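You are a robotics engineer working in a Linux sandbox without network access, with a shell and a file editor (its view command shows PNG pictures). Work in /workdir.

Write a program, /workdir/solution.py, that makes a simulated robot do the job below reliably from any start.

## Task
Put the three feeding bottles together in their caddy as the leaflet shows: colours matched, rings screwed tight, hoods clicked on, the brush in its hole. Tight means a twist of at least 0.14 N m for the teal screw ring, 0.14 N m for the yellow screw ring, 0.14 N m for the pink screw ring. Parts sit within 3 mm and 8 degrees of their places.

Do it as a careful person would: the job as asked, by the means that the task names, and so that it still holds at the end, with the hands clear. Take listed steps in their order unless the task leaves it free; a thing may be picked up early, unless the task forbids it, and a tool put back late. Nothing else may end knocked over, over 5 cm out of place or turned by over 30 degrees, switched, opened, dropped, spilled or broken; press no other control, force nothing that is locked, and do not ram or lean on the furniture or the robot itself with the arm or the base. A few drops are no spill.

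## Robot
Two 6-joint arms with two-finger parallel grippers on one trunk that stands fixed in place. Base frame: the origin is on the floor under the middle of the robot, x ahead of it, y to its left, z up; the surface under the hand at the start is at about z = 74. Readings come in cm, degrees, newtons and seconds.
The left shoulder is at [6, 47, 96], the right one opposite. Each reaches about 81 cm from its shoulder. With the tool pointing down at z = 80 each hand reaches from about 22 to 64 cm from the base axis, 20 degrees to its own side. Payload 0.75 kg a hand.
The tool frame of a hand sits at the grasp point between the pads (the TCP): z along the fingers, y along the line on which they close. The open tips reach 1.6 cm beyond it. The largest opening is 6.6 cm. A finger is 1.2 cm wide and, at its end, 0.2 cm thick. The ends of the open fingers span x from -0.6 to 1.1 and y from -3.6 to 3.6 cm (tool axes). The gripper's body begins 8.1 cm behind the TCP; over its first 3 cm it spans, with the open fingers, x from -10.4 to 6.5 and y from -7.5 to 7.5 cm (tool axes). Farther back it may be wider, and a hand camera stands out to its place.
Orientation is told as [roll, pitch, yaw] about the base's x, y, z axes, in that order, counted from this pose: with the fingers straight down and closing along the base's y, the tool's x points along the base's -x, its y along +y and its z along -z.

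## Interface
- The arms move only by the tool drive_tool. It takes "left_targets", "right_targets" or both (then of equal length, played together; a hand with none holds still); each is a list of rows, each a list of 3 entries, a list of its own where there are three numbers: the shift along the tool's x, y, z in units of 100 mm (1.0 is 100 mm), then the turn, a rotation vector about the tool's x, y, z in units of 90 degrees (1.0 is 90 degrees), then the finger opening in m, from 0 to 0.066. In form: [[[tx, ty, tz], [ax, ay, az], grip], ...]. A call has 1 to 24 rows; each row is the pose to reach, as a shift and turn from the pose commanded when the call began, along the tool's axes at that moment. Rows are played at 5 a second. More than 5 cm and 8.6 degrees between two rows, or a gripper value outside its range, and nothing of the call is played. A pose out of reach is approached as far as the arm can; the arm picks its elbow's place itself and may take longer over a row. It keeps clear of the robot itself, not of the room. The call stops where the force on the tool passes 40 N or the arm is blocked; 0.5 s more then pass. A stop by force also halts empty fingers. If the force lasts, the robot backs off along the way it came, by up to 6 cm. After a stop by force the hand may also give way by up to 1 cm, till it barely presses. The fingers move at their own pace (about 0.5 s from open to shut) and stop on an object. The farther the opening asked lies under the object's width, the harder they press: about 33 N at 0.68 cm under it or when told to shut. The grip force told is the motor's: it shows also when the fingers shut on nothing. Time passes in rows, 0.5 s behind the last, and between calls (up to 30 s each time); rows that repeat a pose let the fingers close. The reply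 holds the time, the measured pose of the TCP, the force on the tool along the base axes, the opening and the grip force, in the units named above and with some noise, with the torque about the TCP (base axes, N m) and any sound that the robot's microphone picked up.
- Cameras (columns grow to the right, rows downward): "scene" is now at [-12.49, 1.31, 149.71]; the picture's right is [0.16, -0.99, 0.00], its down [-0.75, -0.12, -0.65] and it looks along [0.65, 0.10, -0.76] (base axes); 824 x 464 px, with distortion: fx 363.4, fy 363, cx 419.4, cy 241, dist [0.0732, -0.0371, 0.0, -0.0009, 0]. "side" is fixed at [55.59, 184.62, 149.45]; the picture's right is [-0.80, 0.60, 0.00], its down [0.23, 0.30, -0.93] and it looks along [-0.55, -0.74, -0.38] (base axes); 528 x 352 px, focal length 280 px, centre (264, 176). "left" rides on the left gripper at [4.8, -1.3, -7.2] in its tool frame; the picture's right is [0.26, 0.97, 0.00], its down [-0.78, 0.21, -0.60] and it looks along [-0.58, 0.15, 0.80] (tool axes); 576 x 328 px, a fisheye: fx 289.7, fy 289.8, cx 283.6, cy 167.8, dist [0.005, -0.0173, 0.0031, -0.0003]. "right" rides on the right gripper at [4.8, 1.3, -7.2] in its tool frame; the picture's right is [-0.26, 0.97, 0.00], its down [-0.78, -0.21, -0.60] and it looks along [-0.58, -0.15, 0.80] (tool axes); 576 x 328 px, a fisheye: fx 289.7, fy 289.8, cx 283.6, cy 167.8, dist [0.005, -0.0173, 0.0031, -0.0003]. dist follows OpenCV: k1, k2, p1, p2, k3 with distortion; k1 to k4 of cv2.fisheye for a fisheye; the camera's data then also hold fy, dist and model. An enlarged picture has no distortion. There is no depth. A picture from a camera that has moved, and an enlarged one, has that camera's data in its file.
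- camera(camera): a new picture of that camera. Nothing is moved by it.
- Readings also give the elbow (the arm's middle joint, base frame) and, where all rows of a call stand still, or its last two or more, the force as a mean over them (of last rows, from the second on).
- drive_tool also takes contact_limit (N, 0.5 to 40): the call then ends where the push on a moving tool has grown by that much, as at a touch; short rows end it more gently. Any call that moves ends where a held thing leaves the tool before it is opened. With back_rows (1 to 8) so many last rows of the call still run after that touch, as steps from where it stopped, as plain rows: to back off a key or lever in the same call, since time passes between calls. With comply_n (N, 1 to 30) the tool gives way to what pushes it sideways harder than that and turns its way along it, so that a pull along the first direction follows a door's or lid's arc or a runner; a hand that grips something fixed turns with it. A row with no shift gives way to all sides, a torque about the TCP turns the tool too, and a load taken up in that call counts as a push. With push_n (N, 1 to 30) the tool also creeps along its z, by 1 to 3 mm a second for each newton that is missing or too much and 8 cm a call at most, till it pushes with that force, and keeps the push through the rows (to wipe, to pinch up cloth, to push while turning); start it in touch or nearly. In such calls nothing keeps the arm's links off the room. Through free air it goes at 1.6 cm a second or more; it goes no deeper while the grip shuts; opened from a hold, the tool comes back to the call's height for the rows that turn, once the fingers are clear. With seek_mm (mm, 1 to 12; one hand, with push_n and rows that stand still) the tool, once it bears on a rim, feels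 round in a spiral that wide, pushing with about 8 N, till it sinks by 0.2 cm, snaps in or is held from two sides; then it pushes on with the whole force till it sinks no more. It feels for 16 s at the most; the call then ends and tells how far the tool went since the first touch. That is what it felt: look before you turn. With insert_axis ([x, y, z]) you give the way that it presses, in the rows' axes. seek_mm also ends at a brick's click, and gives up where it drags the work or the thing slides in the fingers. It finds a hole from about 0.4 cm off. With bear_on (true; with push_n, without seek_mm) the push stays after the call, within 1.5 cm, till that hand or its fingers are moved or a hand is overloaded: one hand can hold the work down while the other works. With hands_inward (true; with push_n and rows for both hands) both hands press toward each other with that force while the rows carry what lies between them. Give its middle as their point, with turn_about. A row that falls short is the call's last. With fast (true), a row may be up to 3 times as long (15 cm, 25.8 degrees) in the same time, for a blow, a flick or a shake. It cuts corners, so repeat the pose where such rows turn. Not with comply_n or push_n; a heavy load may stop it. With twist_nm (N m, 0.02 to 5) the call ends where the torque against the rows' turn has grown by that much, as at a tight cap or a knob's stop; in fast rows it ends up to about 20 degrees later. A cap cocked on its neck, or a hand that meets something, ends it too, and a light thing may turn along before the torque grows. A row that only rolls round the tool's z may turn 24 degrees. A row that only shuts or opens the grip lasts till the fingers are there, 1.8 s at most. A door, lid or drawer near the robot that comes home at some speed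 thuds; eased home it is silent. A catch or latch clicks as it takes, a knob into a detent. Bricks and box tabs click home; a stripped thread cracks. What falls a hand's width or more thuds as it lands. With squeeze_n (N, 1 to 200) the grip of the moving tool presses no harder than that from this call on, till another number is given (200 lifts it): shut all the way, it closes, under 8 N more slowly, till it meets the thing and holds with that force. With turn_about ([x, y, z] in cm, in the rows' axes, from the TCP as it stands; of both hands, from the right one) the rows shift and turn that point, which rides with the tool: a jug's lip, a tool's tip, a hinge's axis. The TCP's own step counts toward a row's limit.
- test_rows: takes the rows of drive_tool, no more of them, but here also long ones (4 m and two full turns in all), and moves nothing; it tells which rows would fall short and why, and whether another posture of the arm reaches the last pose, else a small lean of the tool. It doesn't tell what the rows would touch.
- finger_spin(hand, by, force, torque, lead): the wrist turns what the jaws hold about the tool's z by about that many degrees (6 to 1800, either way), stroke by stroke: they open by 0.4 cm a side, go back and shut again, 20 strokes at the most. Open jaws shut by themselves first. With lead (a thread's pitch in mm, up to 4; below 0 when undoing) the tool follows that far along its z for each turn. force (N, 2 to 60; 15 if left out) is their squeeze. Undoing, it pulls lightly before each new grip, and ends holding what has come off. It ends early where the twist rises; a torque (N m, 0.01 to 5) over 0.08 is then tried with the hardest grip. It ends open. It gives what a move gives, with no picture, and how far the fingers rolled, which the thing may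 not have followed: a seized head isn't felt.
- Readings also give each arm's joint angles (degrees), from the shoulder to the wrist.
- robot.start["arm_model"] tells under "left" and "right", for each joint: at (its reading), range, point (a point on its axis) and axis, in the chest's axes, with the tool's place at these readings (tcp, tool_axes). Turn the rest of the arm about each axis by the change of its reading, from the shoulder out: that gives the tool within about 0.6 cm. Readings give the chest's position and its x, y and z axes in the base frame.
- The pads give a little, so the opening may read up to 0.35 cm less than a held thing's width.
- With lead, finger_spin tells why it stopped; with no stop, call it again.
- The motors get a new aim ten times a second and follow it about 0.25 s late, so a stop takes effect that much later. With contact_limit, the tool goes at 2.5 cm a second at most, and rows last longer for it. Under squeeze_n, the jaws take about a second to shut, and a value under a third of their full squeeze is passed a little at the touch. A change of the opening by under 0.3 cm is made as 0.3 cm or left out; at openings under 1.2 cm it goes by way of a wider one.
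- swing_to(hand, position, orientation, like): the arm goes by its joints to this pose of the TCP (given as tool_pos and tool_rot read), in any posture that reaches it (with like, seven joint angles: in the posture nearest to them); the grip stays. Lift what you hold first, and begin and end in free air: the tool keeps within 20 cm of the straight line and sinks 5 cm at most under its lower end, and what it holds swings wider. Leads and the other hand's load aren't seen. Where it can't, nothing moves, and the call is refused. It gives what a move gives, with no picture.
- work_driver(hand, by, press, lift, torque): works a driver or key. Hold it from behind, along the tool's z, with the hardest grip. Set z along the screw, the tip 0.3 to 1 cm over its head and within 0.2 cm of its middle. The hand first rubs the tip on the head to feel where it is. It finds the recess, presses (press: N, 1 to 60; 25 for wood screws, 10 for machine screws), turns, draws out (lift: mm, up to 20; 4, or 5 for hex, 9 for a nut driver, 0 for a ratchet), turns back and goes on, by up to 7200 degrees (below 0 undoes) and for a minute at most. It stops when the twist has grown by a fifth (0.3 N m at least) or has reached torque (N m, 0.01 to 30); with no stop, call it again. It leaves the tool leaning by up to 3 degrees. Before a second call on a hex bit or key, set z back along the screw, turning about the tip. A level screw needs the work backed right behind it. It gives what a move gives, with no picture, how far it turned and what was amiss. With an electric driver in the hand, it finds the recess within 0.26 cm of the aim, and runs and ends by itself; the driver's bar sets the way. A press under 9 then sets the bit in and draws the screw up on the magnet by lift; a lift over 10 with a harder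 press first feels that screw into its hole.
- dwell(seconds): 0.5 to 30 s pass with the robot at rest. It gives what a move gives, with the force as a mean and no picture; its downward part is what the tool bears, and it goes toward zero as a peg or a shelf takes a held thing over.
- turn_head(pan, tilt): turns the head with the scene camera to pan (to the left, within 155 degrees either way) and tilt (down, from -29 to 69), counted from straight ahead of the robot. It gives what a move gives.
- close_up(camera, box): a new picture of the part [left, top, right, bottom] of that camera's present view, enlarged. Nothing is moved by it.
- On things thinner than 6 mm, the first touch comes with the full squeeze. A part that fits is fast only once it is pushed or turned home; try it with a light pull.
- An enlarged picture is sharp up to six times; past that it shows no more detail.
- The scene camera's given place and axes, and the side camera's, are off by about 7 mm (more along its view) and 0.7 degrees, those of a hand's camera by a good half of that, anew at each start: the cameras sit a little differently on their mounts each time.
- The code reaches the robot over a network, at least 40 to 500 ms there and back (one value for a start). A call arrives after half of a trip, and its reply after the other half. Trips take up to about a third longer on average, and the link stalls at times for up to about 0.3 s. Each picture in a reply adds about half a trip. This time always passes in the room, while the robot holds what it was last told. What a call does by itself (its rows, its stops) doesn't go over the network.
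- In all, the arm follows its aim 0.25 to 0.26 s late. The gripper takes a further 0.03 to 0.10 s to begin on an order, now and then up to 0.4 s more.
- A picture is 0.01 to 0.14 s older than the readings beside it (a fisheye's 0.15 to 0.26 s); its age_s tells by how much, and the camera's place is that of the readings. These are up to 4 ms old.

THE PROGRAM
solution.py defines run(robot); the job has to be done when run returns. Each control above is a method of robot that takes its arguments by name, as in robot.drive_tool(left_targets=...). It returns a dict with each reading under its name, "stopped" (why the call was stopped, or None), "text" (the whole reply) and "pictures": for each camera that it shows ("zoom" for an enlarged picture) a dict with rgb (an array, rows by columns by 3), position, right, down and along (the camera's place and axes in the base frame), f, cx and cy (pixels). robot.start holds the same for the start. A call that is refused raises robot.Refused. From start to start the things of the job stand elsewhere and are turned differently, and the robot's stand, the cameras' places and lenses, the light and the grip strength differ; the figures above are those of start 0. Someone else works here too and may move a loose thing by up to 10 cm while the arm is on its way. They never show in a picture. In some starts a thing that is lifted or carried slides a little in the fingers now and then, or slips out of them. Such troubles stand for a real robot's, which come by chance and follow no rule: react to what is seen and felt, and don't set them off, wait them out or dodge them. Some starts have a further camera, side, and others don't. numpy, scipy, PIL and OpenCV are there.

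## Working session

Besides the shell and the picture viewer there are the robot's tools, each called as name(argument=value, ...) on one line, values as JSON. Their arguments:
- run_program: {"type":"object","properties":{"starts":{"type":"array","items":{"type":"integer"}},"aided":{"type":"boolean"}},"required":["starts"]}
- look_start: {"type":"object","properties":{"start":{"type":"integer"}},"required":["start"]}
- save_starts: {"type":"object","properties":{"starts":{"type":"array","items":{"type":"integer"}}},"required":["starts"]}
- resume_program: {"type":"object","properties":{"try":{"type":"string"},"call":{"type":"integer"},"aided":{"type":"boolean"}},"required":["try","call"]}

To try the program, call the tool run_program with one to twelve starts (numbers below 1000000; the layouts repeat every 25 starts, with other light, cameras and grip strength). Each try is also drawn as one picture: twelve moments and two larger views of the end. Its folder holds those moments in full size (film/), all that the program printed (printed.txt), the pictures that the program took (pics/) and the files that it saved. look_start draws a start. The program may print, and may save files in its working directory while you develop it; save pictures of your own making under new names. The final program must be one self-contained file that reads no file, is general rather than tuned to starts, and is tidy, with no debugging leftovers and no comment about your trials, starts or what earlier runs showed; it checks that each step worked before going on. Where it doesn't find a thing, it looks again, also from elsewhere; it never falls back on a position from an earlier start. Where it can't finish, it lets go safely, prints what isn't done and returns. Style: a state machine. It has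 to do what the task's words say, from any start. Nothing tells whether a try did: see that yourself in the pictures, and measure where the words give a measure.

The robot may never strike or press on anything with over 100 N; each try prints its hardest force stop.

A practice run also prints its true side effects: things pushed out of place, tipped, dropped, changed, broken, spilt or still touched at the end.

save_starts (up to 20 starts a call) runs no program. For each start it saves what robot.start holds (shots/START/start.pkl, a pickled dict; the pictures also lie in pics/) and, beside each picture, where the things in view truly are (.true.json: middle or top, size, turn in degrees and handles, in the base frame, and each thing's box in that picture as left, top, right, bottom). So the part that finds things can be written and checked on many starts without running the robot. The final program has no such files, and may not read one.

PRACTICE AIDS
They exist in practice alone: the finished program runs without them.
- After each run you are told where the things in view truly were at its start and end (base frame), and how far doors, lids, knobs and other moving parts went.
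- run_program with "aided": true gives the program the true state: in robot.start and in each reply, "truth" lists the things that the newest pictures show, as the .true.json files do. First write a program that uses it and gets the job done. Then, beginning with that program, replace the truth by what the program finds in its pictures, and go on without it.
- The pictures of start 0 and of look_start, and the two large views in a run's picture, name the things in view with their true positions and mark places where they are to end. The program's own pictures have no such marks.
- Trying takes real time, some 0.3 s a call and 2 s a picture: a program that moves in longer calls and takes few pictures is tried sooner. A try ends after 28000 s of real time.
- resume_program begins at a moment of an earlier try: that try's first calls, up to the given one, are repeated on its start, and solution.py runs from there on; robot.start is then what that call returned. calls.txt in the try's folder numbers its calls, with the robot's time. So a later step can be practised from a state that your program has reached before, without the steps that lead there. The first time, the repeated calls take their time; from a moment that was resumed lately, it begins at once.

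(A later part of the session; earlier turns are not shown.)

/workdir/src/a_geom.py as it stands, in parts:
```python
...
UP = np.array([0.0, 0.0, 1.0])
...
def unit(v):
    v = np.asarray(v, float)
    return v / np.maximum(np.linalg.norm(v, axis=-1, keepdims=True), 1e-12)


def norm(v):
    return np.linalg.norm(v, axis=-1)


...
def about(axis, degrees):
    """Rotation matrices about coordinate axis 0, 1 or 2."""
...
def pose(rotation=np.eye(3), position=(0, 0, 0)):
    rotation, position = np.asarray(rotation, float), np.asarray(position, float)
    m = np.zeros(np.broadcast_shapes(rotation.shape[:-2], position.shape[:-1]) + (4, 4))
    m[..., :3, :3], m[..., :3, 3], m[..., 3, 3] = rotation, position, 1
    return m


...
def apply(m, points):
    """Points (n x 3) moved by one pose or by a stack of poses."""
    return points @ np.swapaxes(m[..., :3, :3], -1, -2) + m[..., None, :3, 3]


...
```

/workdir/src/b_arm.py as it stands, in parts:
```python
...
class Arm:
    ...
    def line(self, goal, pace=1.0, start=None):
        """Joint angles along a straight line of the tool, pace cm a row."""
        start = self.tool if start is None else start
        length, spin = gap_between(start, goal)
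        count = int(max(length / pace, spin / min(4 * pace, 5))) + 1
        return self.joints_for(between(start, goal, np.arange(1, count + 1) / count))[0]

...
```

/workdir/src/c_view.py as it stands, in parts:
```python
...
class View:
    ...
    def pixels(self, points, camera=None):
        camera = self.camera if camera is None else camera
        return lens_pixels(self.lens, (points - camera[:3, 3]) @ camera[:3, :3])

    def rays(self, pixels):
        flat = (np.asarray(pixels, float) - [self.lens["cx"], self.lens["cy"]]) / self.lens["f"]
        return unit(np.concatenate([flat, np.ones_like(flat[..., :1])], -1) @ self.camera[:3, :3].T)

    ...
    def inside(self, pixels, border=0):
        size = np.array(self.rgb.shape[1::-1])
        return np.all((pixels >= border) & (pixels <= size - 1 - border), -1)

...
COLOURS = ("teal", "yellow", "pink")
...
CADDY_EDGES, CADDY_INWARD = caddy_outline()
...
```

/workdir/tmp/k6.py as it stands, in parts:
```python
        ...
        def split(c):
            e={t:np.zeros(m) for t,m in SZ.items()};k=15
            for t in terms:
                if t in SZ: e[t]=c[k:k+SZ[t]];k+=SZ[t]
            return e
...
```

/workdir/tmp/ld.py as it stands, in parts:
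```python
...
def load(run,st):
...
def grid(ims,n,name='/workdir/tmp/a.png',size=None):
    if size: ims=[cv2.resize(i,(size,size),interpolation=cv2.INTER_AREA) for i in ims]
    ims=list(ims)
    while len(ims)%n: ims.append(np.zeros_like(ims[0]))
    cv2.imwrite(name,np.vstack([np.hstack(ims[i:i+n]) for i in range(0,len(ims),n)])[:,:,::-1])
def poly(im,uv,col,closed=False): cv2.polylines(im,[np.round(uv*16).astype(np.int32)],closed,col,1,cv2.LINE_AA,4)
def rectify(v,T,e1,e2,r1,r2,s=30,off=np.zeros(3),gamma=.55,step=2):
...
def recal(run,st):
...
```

View /workdir/tmp/a.png

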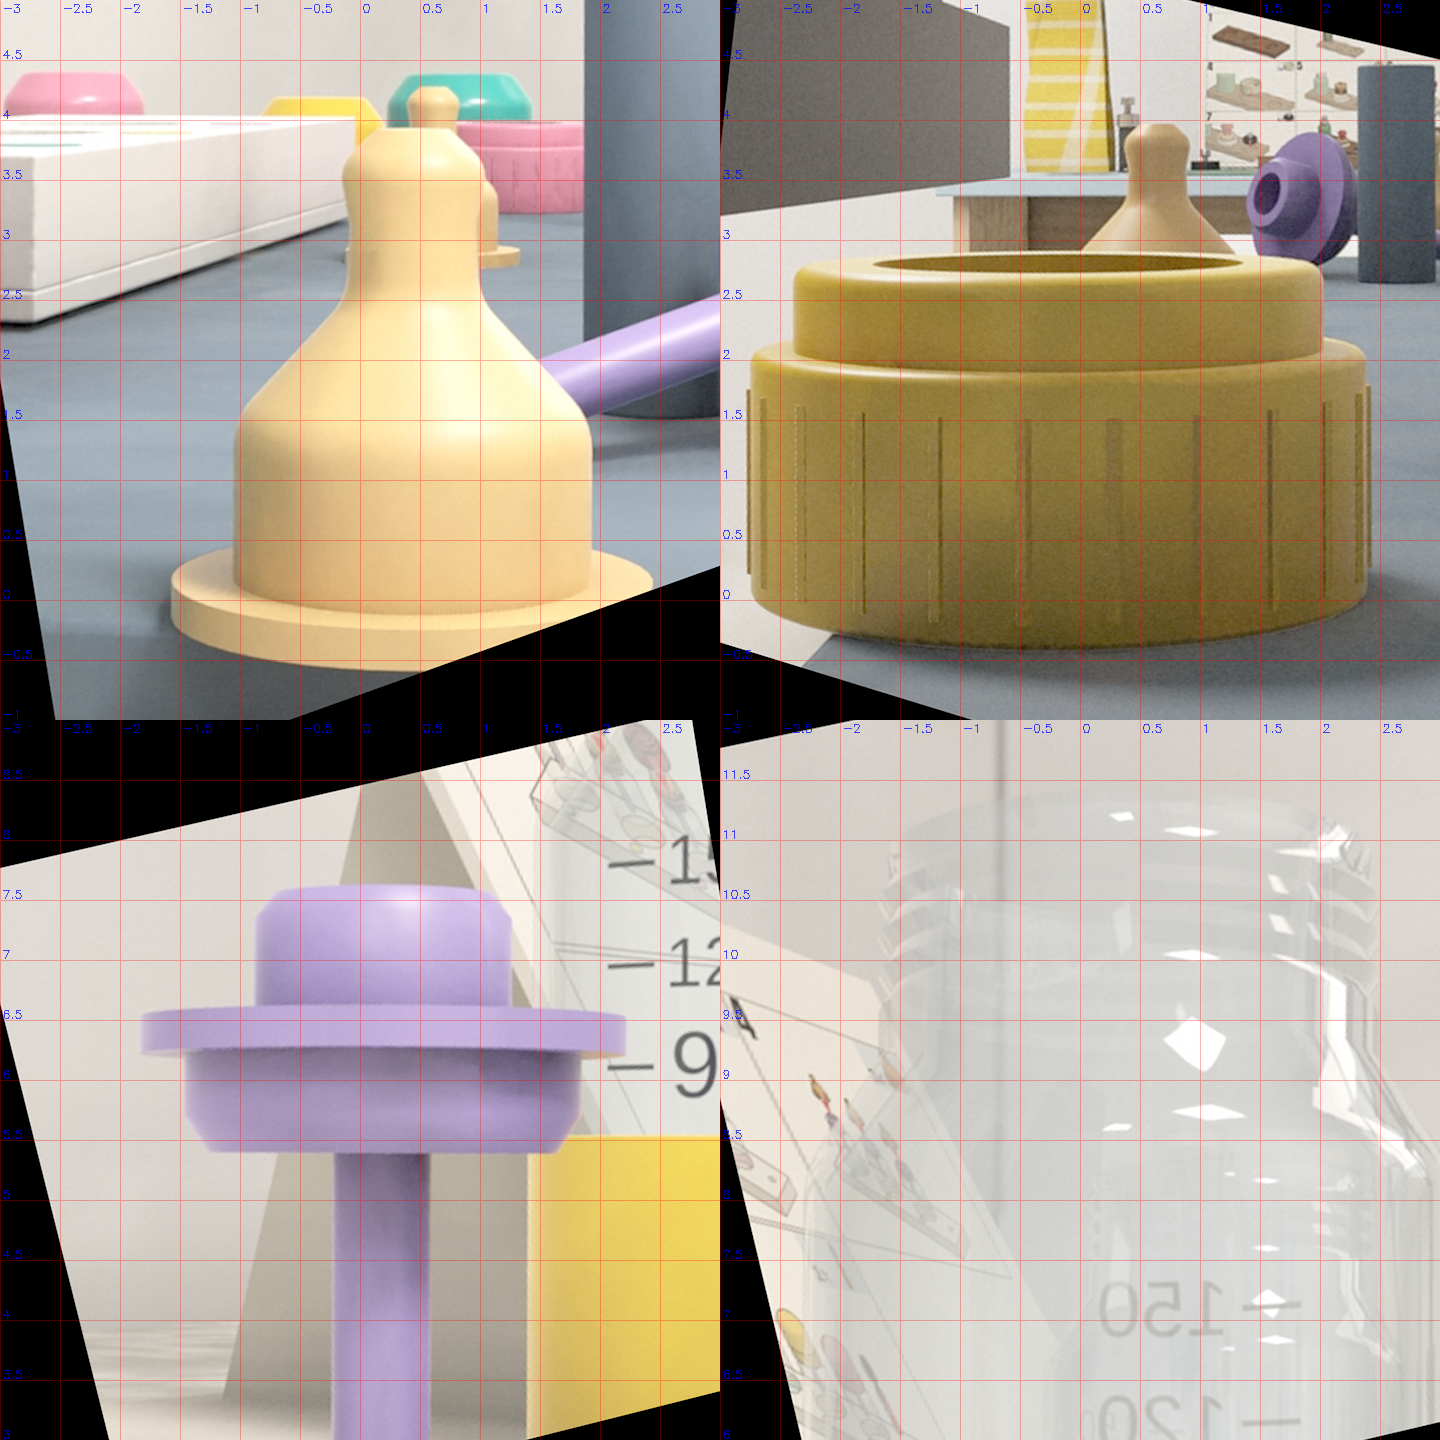

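```bash
cd /workdir/tmp; export OMP_NUM_THREADS=1 OPENBLAS_NUM_THREADS=1; cat > t3.py <<'EOF'
from ld import *
caddy,arms,V=recal('007',0)
P={v.tag['name']:v for v in V if isinstance(v.tag,dict)}
def prof(name,base,r1,r2,s,step=.5):
    v=P[name];d=np.array(base)-v.camera[:3,3];d[2]=0;e1=np.cross(unit(d),UP)
    return rectify(v,pose(np.eye(3),base),e1,UP,r1,r2,s,step=step)
a=prof('bottle',[40.5,35.3,75],(-3.5,4),(-1.5,12.5),70,1)
b=prof('brush',[33.5,-13,75],(-2,2),(-1.5,12.5),70,1)
c=prof('vent',[56,38.3,74],(-2.5,2.5),(-1.5,12.5),70,1)
cv2.imwrite('a.png',np.hstack([a,b,c])[:,:,::-1])
ims=[]
for st in (0,13,23):
    caddy,arms,V=recal('007',st)
    S=[v for v in V if v.tag=='survey']
    xs=np.arange(32,-32,-1/10);ys=np.arange(50,-50,-1/10)
    Pn=np.stack([*np.meshgrid(xs,ys,indexing='ij'),np.full((len(xs),len(ys)),-3.)],-1)
    W=apply(caddy,Pn.reshape(-1,3)).reshape(Pn.shape);acc=[]
    for v in S:
        uv=v.pixels(W).astype(np.float32);im=cv2.remap(v.rgb,uv[...,0],uv[...,1],cv2.INTER_LINEAR).astype(np.float32)
        im[~v.inside(uv)|(im.max(2)<25)]=np.nan;acc.append(im)
    m=np.nan_to_num(np.nanmedian(acc,0));m=(255*(m/255)**.6).astype(np.uint8);o=m.copy()
    for x in range(-30,31,5): cv2.line(o,(0,int((32-x)*10)),(1000,int((32-x)*10)),(255,0,0));cv2.putText(m,str(x),(0,int((32-x)*10)),0,.4,(0,0,255))
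    for y in range(-50,51,5): cv2.line(o,(int((50-y)*10),0),(int((50-y)*10),640),(255,0,0));cv2.putText(m,str(y),(int((50-y)*10),12),0,.4,(0,0,255))
    ims.append(cv2.addWeighted(m,.75,o,.25,0))
grid(ims[:2],1,'/workdir/tmp/b.png')
EOF
python t3.py 2>/dev/null
```

```text
(no output)
```

View /workdir/tmp/a.png

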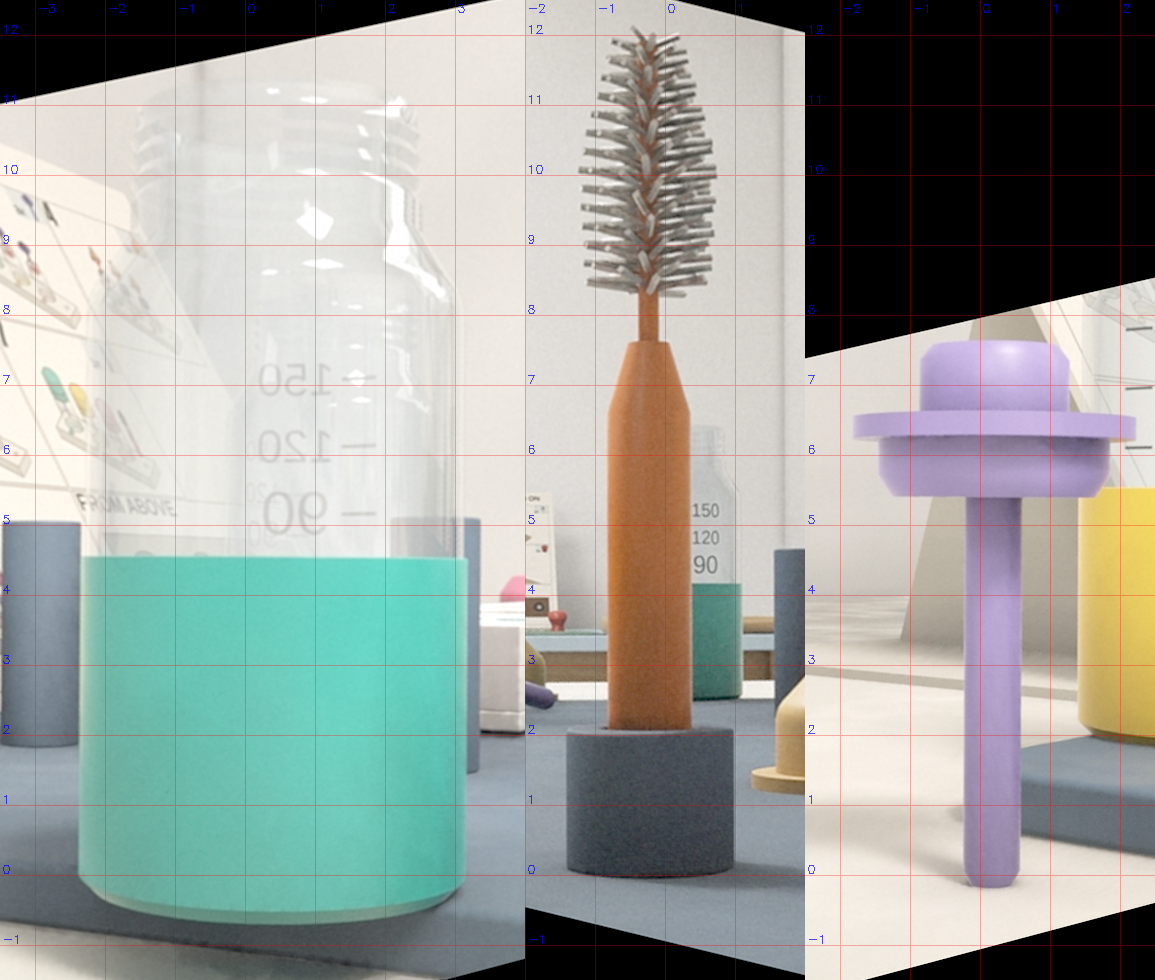

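View /workdir/tmp/b.png

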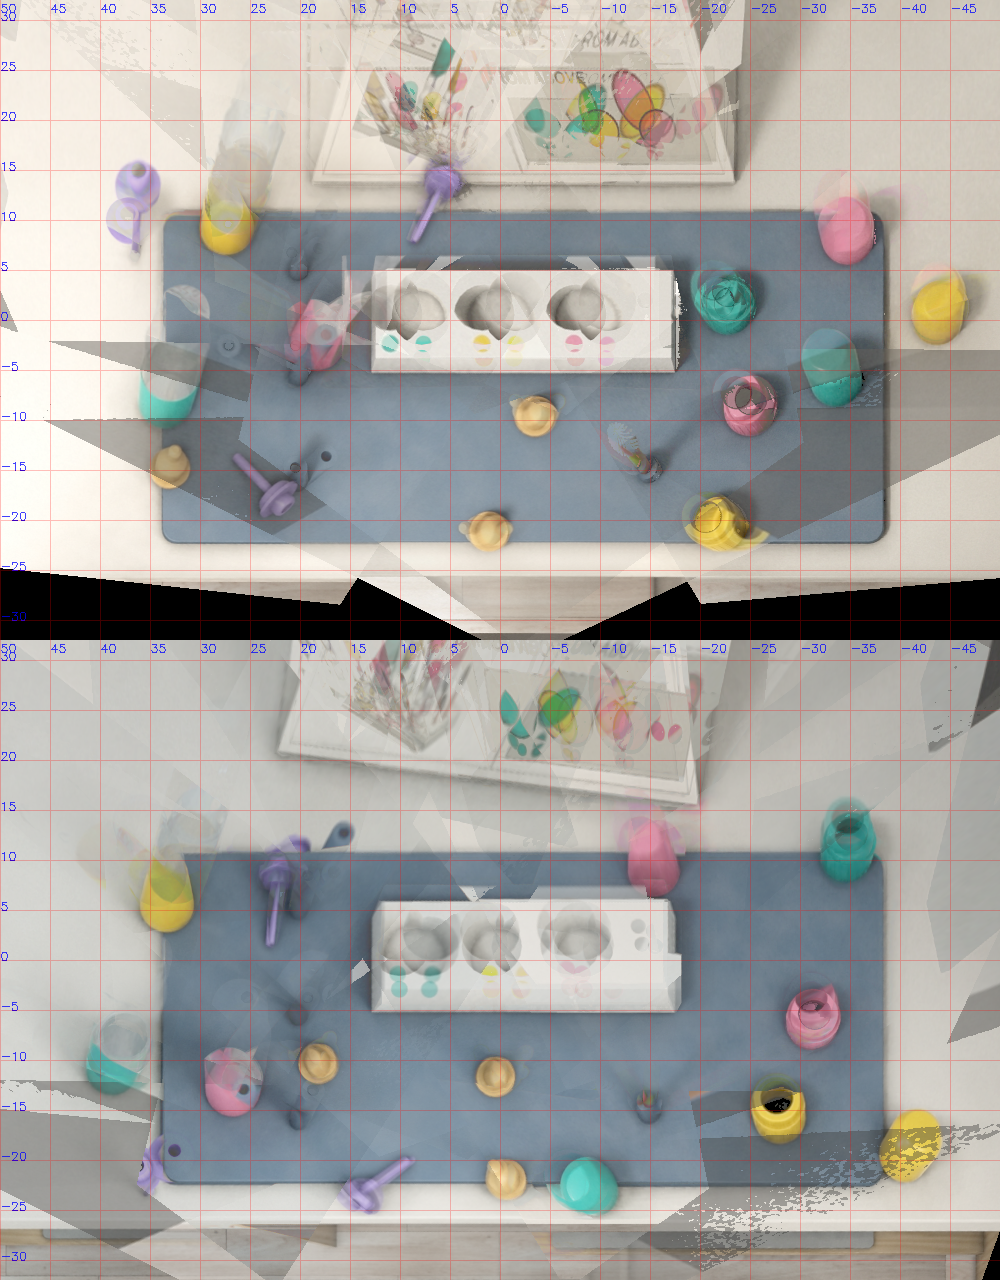

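```bash
cd /workdir/tmp; export OMP_NUM_THREADS=1 OPENBLAS_NUM_THREADS=1; cat > t4.py <<'EOF'
from ld import *
ims=[]
for run,st in (('006',0),('006',9)):
    caddy,arms,V=recal(run,st)
    print([(i,v.tag if isinstance(v.tag,str) else v.tag['name']) for i,v in enumerate(V) if v.tag!='cal'])
    ims+=[(255*(v.rgb/255.)**.7).astype(np.uint8)[::-1,::-1] for v in V if isinstance(v.tag,dict)]
print(len(ims))
grid(ims[:30],6,size=240)
ims=[]
for st in (13,23):
    caddy,arms,V=recal('007',st)
    ims+=[v.rgb[::-1,::-1] for v in V if v.tag=='survey']
grid(ims,4,'/workdir/tmp/b.png',size=360)
EOF
python t4.py 2>/dev/null
```

```text
[48.34  2.   78.04]
0.39444321486881834
[1.6 0.6 1.5 1.6 1.2 0.6 1.3 0.5 1.3]
[-1.33 -0.57  0.16  2.79  1.73 -4.56  0.02  0.13 -0.01 -0.02  0.16 -0.26 -0.18  0.27 -0.   -0.13  0.08]
[-0.53 -0.32  0.24  2.22  0.06 -3.09 -0.02 -0.13 -0.   -0.09 -0.09 -0.21 -0.02  0.03 -0.04  0.07 -0.05]
[(8, 'teal feeding bottle'), (9, 'vent tube'), (10, 'bottle teat'), (11, 'vent tube'), (12, 'bottle teat'), (13, 'teat brush'), (14, 'teal screw ring'), (15, 'teal teat hood'), (16, 'survey'), (17, 'survey'), (18, 'survey'), (19, 'survey'), (20, 'survey'), (21, 'survey'), (22, 'survey'), (23, 'survey'), (24, 'grip'), (25, 'gripz'), (26, 'own'), (27, 'grip'), (28, 'gripz'), (29, 'own'), (30, 'grip'), (31, 'gripz'), (32, 'own'), (33, 'grip'), (34, 'gripz'), (35, 'own'), (36, 'grip'), (37, 'gripz'), (38, 'own'), (39, 'grip'), (40, 'gripz'), (41, 'own'), (42, 'grip'), (43, 'gripz'), (44, 'own'), (45, 'grip'), (46, 'gripz'), (47, 'own')]
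[53.41  1.72 77.99]
-0.05856364926674757
[2.8 1.2 0.9 0.9 1.1 1.2 0.8 5.4 1.5 2.  1.1]
[ 0.46 -0.27 -0.19 -1.72  1.34 -1.11  0.   -0.17 -0.11  0.25  0.04 -0.6  -0.01  0.55 -0.05  0.06  0.03]
[ 0.57 -0.14 -0.17 -2.18  1.28  2.13 -0.    0.17  0.09 -0.22  0.13  0.42  0.24 -0.37 -0.16  0.05  0.02]
[(9, 'teal feeding bottle'), (10, 'vent tube'), (11, 'bottle teat'), (12, 'pink feeding bottle'), (13, 'bottle teat'), (14, 'teat brush'), (15, 'teal teat hood'), (16, 'survey'), (17, 'survey'), (18, 'survey'), (19, 'survey'), (20, 'survey'), (21, 'survey'), (22, 'survey'), (23, 'survey'), (24, 'grip'), (25, 'gripz'), (26, 'own'), (27, 'grip'), (28, 'gripz'), (29, 'own'), (30, 'grip'), (31, 'gripz'), (32, 'own'), (33, 'grip'), (34, 'gripz'), (35, 'own'), (36, 'grip'), (37, 'gripz'), (38, 'own'), (39, 'grip'), (40, 'gripz'), (41, 'own'), (42, 'grip'), (43, 'gripz'), (44, 'own'), (45, 'grip'), (46, 'gripz'), (47, 'own')]
15
```

View /workdir/tmp/a.png

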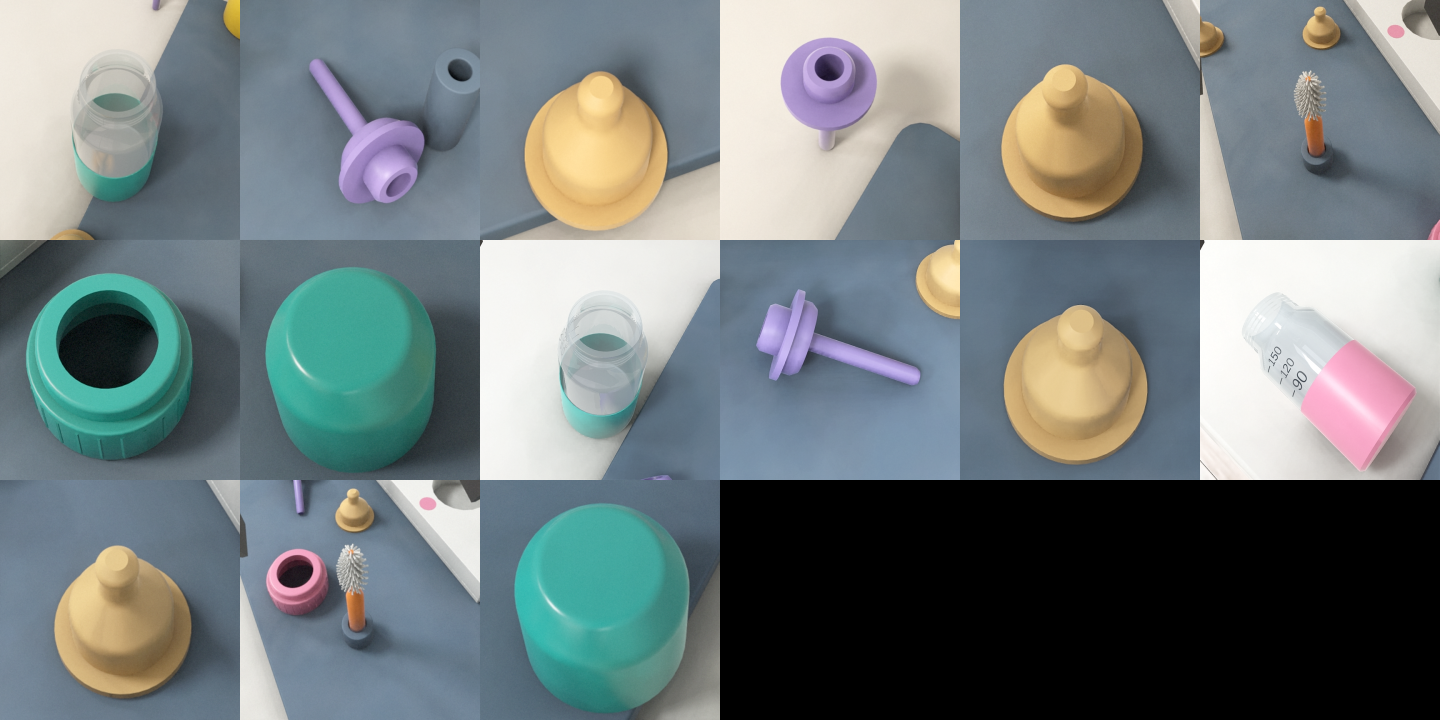

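View /workdir/tmp/b.png

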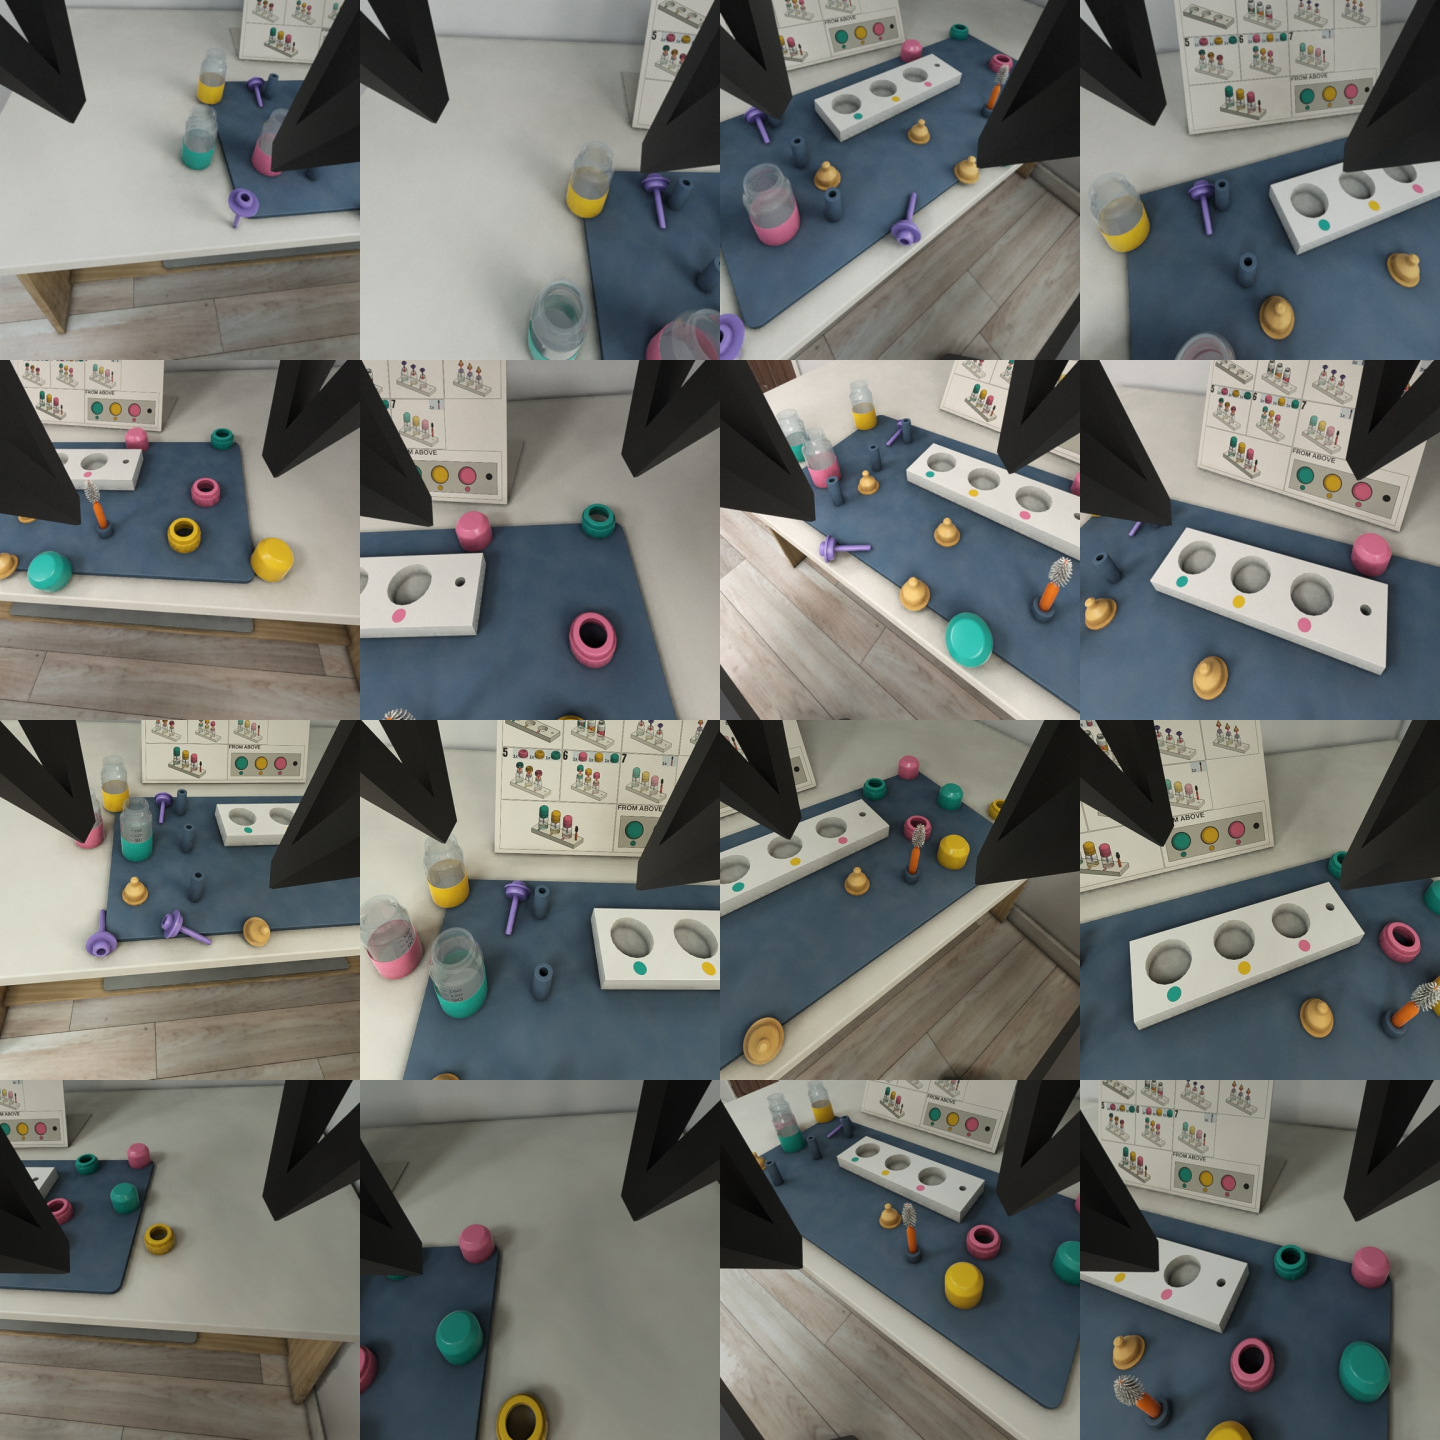

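```bash
cd /workdir && cat > src/d_parts.py <<'EOF'


# ---------------------------------------------------------------- the parts

class Shape:
    """A solid of revolution about z, given by its outline of (radius, height) points."""

    STEP, FLOOR = 0.05, -5.0

    def __init__(self, outline, near_side_only=False):
        self.outline = a = np.array(outline, float)
        self.near_side_only = near_side_only
        self.width = a[:, 0].max()
        self.centre = np.array([0, 0, (a[:, 1].min() + a[:, 1].max()) / 2])
        self.radius = norm(a - self.centre[1:]).max()
        grid = np.stack(np.meshgrid(np.arange(0, 8, self.STEP), np.arange(self.FLOOR, 17, self.STEP)), -1)
        least, inside = np.full(grid.shape[:2], np.inf), np.zeros(grid.shape[:2], bool)
        for p, q in zip(a, np.roll(a, -1, 0)):
            if p[0] > 0 or q[0] > 0:
                share = np.clip((grid - p) @ (q - p) / ((q - p) @ (q - p)), 0, 1)
                least = np.minimum(least, norm(grid - p - share[..., None] * (q - p)))
            if p[1] != q[1]:
                share = (grid[..., 1] + 1e-6 - p[1]) / (q[1] - p[1])
                inside ^= (share >= 0) & (share < 1) & (grid[..., 0] < p[0] + share * (q[0] - p[0]))
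        self.table = np.where(inside, -least, least).astype(np.float32)

    def distance(self, points):
        """Signed distance of points in the shape's own axes."""
        at = [(points[..., 2] - self.FLOOR) / self.STEP, np.hypot(points[..., 0], points[..., 1]) / self.STEP]
        return map_coordinates(self.table, at, order=1, mode="nearest", prefilter=False)

    def seen_distance(self, points, eye):
        d = self.distance(points)
        if self.near_side_only:
            off = np.maximum(norm(eye[..., :2]), self.width)
            d = np.maximum(d, self.width ** 2 / off - 0.4 - np.sum(points[..., :2] * eye[..., :2], -1) / off)
        return d

    def graze(self, eyes, rays, step=0.16):
        """How near each ray passes (below zero: through it), and where, in the shape's own axes."""
        eyes = np.broadcast_to(eyes, rays.shape)
        depth = np.sum((self.centre - eyes) * rays, -1)
        rows = np.arange(len(rays))
        for offsets in (np.arange(-self.radius, self.radius + step, step), np.linspace(-step, step, 9)):
            depths = depth[:, None] + offsets
            d = self.seen_distance(eyes[:, None] + depths[..., None] * rays[:, None], eyes[:, None])
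            depth = depths[rows, d.argmin(1)]
        return d.min(1), eyes + depth[:, None] * rays

    def skin(self, spacing):
        """Points spread over the surface."""
        points = []
        for p, q in zip(self.outline, self.outline[1:]):
            for r, z in np.linspace(p, q, int(norm(q - p) / spacing) + 1, endpoint=False):
                count = int(2 * math.pi * r / spacing) + 1
                points.append(about(2, np.arange(count) * 360 / count)[:, :, 0] * r + [0, 0, z])
        return np.vstack(points)


OUTLINES = {
    "bottle": [(0, 0), (2.5, 0), (2.72, 0.2), (2.72, 8.2), (2.1, 9.3), (2.1, 10.8), (1.7, 10.8), (1.7, 9.2),
               (2.4, 8.0), (2.4, 0.3), (0, 0.3)],
    "vent": [(0, 0), (0.3, 0), (0.4, 0.12), (0.4, 5.4), (1.45, 5.4), (1.65, 5.7), (1.65, 6.2), (2.0, 6.2),
             (2.0, 6.5), (1.06, 6.5), (1.06, 7.28), (0.9, 7.5), (0, 7.5)],
    "teat": [(0, 0), (2.0, 0), (2.0, 0.33), (1.48, 0.33), (1.48, 1.4), (1.4, 1.63), (0.58, 2.55), (0.55, 3.15),
             (0.59, 3.55), (0.55, 3.75), (0.3, 4.0), (0, 4.0)],
    "ring": [(2.15, 0), (2.5, 0), (2.58, 0.1), (2.58, 1.92), (2.5, 2.0), (2.2, 2.0), (2.2, 2.62), (2.1, 2.7),
             (1.55, 2.7), (1.55, 2.1), (2.15, 2.1)],
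    "hood": [(0, 0), (2.55, 0), (2.55, 2.7), (2.0, 3.95), (1.7, 4.2), (0, 4.2)],
    "brush": [(0, 0), (0.45, 0), (0.6, 0.2), (0.6, 6.6), (0.3, 7.5), (0.15, 8.2), (1.0, 8.3), (1.0, 10.2),
              (0.4, 11.8), (0, 11.8)],
}
BODIES = {kind: Shape(outline) for kind, outline in OUTLINES.items()}
# What shows in colour: of a bottle only the near side of its sleeve, of the brush its handle.
PAINTED = dict(BODIES,
               bottle=Shape([(2.55, 0.1), (2.72, 0.2), (2.72, 4.5), (2.55, 4.5)], near_side_only=True),
               brush=Shape(OUTLINES["brush"][:5] + [(0, 7.5)]))
EOF
cd tmp; export OMP_NUM_THREADS=1 OPENBLAS_NUM_THREADS=1; cat >> ld.py <<'EOF'
import json
KN={'feeding bottle':'bottle','vent tube':'vent','bottle teat':'teat','screw ring':'ring','teat hood':'hood','teat brush':'brush'}
def kind_of(name):
    w=name.split();c=w[0] if w[0] in COLOURS else None
    k=KN[' '.join(w[1:] if c else w)];return k,c or {'vent':'purple','teat':'tan','brush':'orange'}[k]
def truth(st):
    allt={}
    for f in glob.glob(f'/workdir/shots/{st%25}/pics/*.true.json'):
        for t in json.load(open(f))['things']: allt[(t['name'],tuple(t['centre']))]=t
    return [(*kind_of(t['name']),t) for t in allt.values()]
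EOF
cat > t5.py <<'EOF'
from ld import *
W=1400;H=520
img=np.full((2*H,W,3),255,np.uint8)
COL=dict(teal=(0,160,140),yellow=(200,200,0),pink=(255,60,160),purple=(120,0,220),tan=(150,100,60),orange=(255,80,0))
rng=np.random.default_rng(0)
for run,st in (('006',0),('006',9),('007',13),('007',23)):
    caddy,arms,V=recal(run,st);T=truth(st)
    gain={}
    for h,a in arms.items():
        w=[]
        for v in V:
            if v.arm is a and v.tag=='cal':
                uv=v.pixels(apply(caddy,CADDY_EDGES+.3*CADDY_INWARD));uv=uv[v.inside(uv)].astype(int);c=v.rgb[uv[:,1],uv[:,0]].astype(float)
                w.append(c[(c.min(1)>60)&(c.max(1)<250)])
        w=np.vstack(w);gain[h]=np.median(w/w[:,1:2],0);print(run,st,h,gain[h],np.median(w,0))
    for v in V:
        if v.tag in('grip','gripz','own'): continue
        hsv=cv2.cvtColor(cv2.GaussianBlur((v.rgb/gain[v.arm.name]/255).astype(np.float32),(0,0),.8),cv2.COLOR_RGB2HSV)
        px=rng.uniform(0,575,(3000,2));rays=v.rays(px);bg=np.ones(len(px),bool);lab=[]
        for k,c,t in T:
            ctr=np.array(t['centre']);P=pose(np.eye(3),ctr-BODIES[k].centre)
            near=norm(np.cross(ctr-v.camera[:3,3],rays))<BODIES[k].radius+.5;bg&=~near
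            if t['tilt']: continue
            q=v.pixels(ctr+rng.uniform(-3,3,(200,3))*[1,1,1.6]);q=q[v.inside(q)]
            if not len(q): continue
            d,_=PAINTED[k].graze(v.camera[:3,3]-P[:3,3],v.rays(q));q=q[d<(-.07 if k=='bottle' else -.25)].astype(int)
            lab.append((hsv[q[:,1],q[:,0]],COL[c]))
        q=px[bg][:400].astype(int);lab.insert(0,(hsv[q[:,1],q[:,0]],(150,150,150)))
        for a,col in lab:
            a=a[a[:,2]>.17]
            hh=(a[:,0]+10)%360
            x=np.interp(hh,[0,80,360],[0,700,W-1]).astype(int)
            img[((1-a[:,1])*(H-1)).astype(int),x]=col;img[(H+(1-np.clip(a[:,2],0,1))*(H-1)).astype(int)[a[:,1]>.2],x[a[:,1]>.2]]=col
for h in list(range(0,70,10))+list(range(80,350,20)):
    x=int(np.interp(h+10,[0,80,360],[0,700,W-1]));cv2.line(img,(x,0),(x,2*H),(220,220,220));cv2.putText(img,str(h),(x,12),0,.4,(0,0,0))
for s in range(1,10):
    for o in(0,H): y=int(o+(1-s/10)*H);cv2.line(img,(0,y),(W,y),(220,220,220));cv2.putText(img,str(s/10),(0,y),0,.4,(0,0,0))
cv2.imwrite('a.png',img[:,:,::-1])
EOF
python t5.py
```

```text
006 0 left [1.04 1.   0.93] [232. 223. 208.]
006 0 right [1.03 1.   0.94] [215. 209. 197.]
006 9 left [0.99 1.   0.99] [226. 228. 227.]
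006 9 right [1.   1.   0.98] [228. 228. 223.]
007 13 left [0.99 1.   0.98] [191. 194. 190.]
007 13 right [1.02 1.   0.96] [214. 210. 202.]
007 23 left [1.   1.   0.93] [204. 204. 190.]
007 23 right [0.99 1.   0.95] [188. 190. 181.]
```

View /workdir/tmp/a.png

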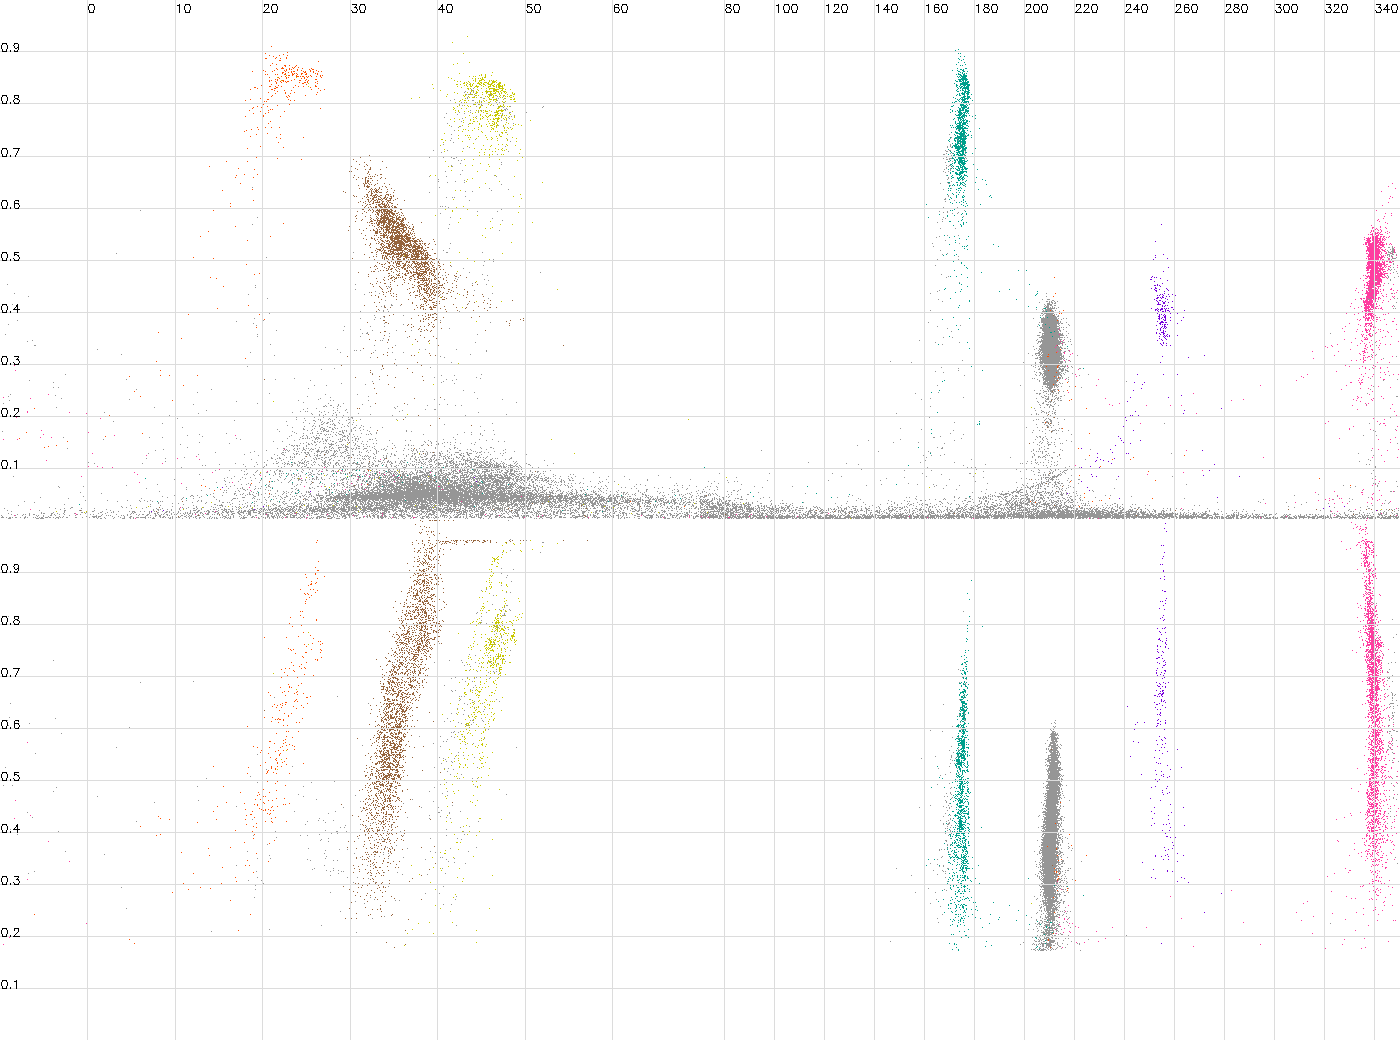

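```bash
cd /workdir/tmp; export OMP_NUM_THREADS=1 OPENBLAS_NUM_THREADS=1; cat > t6.py <<'EOF'
from ld import *
ims=[]
for st in (0,13,23):
    caddy,arms,V=recal('007',st)
    for v in [v for v in V if v.tag=='own' and v.gap>1]:
        im=(255*(v.rgb/255.)**.5).astype(np.uint8)
        for s in(1,-1):
            g=v.gap/2
            P=np.array([[-2.3,g,-2.5],[-.6,g,1.6],[.6,g,1.6],[2,g,-2.5]])*[1,s,1]
            poly(im,v.pixels(apply(v.tool,P)),(255,0,0))
        cv2.putText(im,f'{st} {v.arm.name} {v.gap}',(5,20),0,.7,(255,255,0),2)
        ims.append(im)
grid(ims,4,size=380)
EOF
python t6.py
```

```text
(no output)
```

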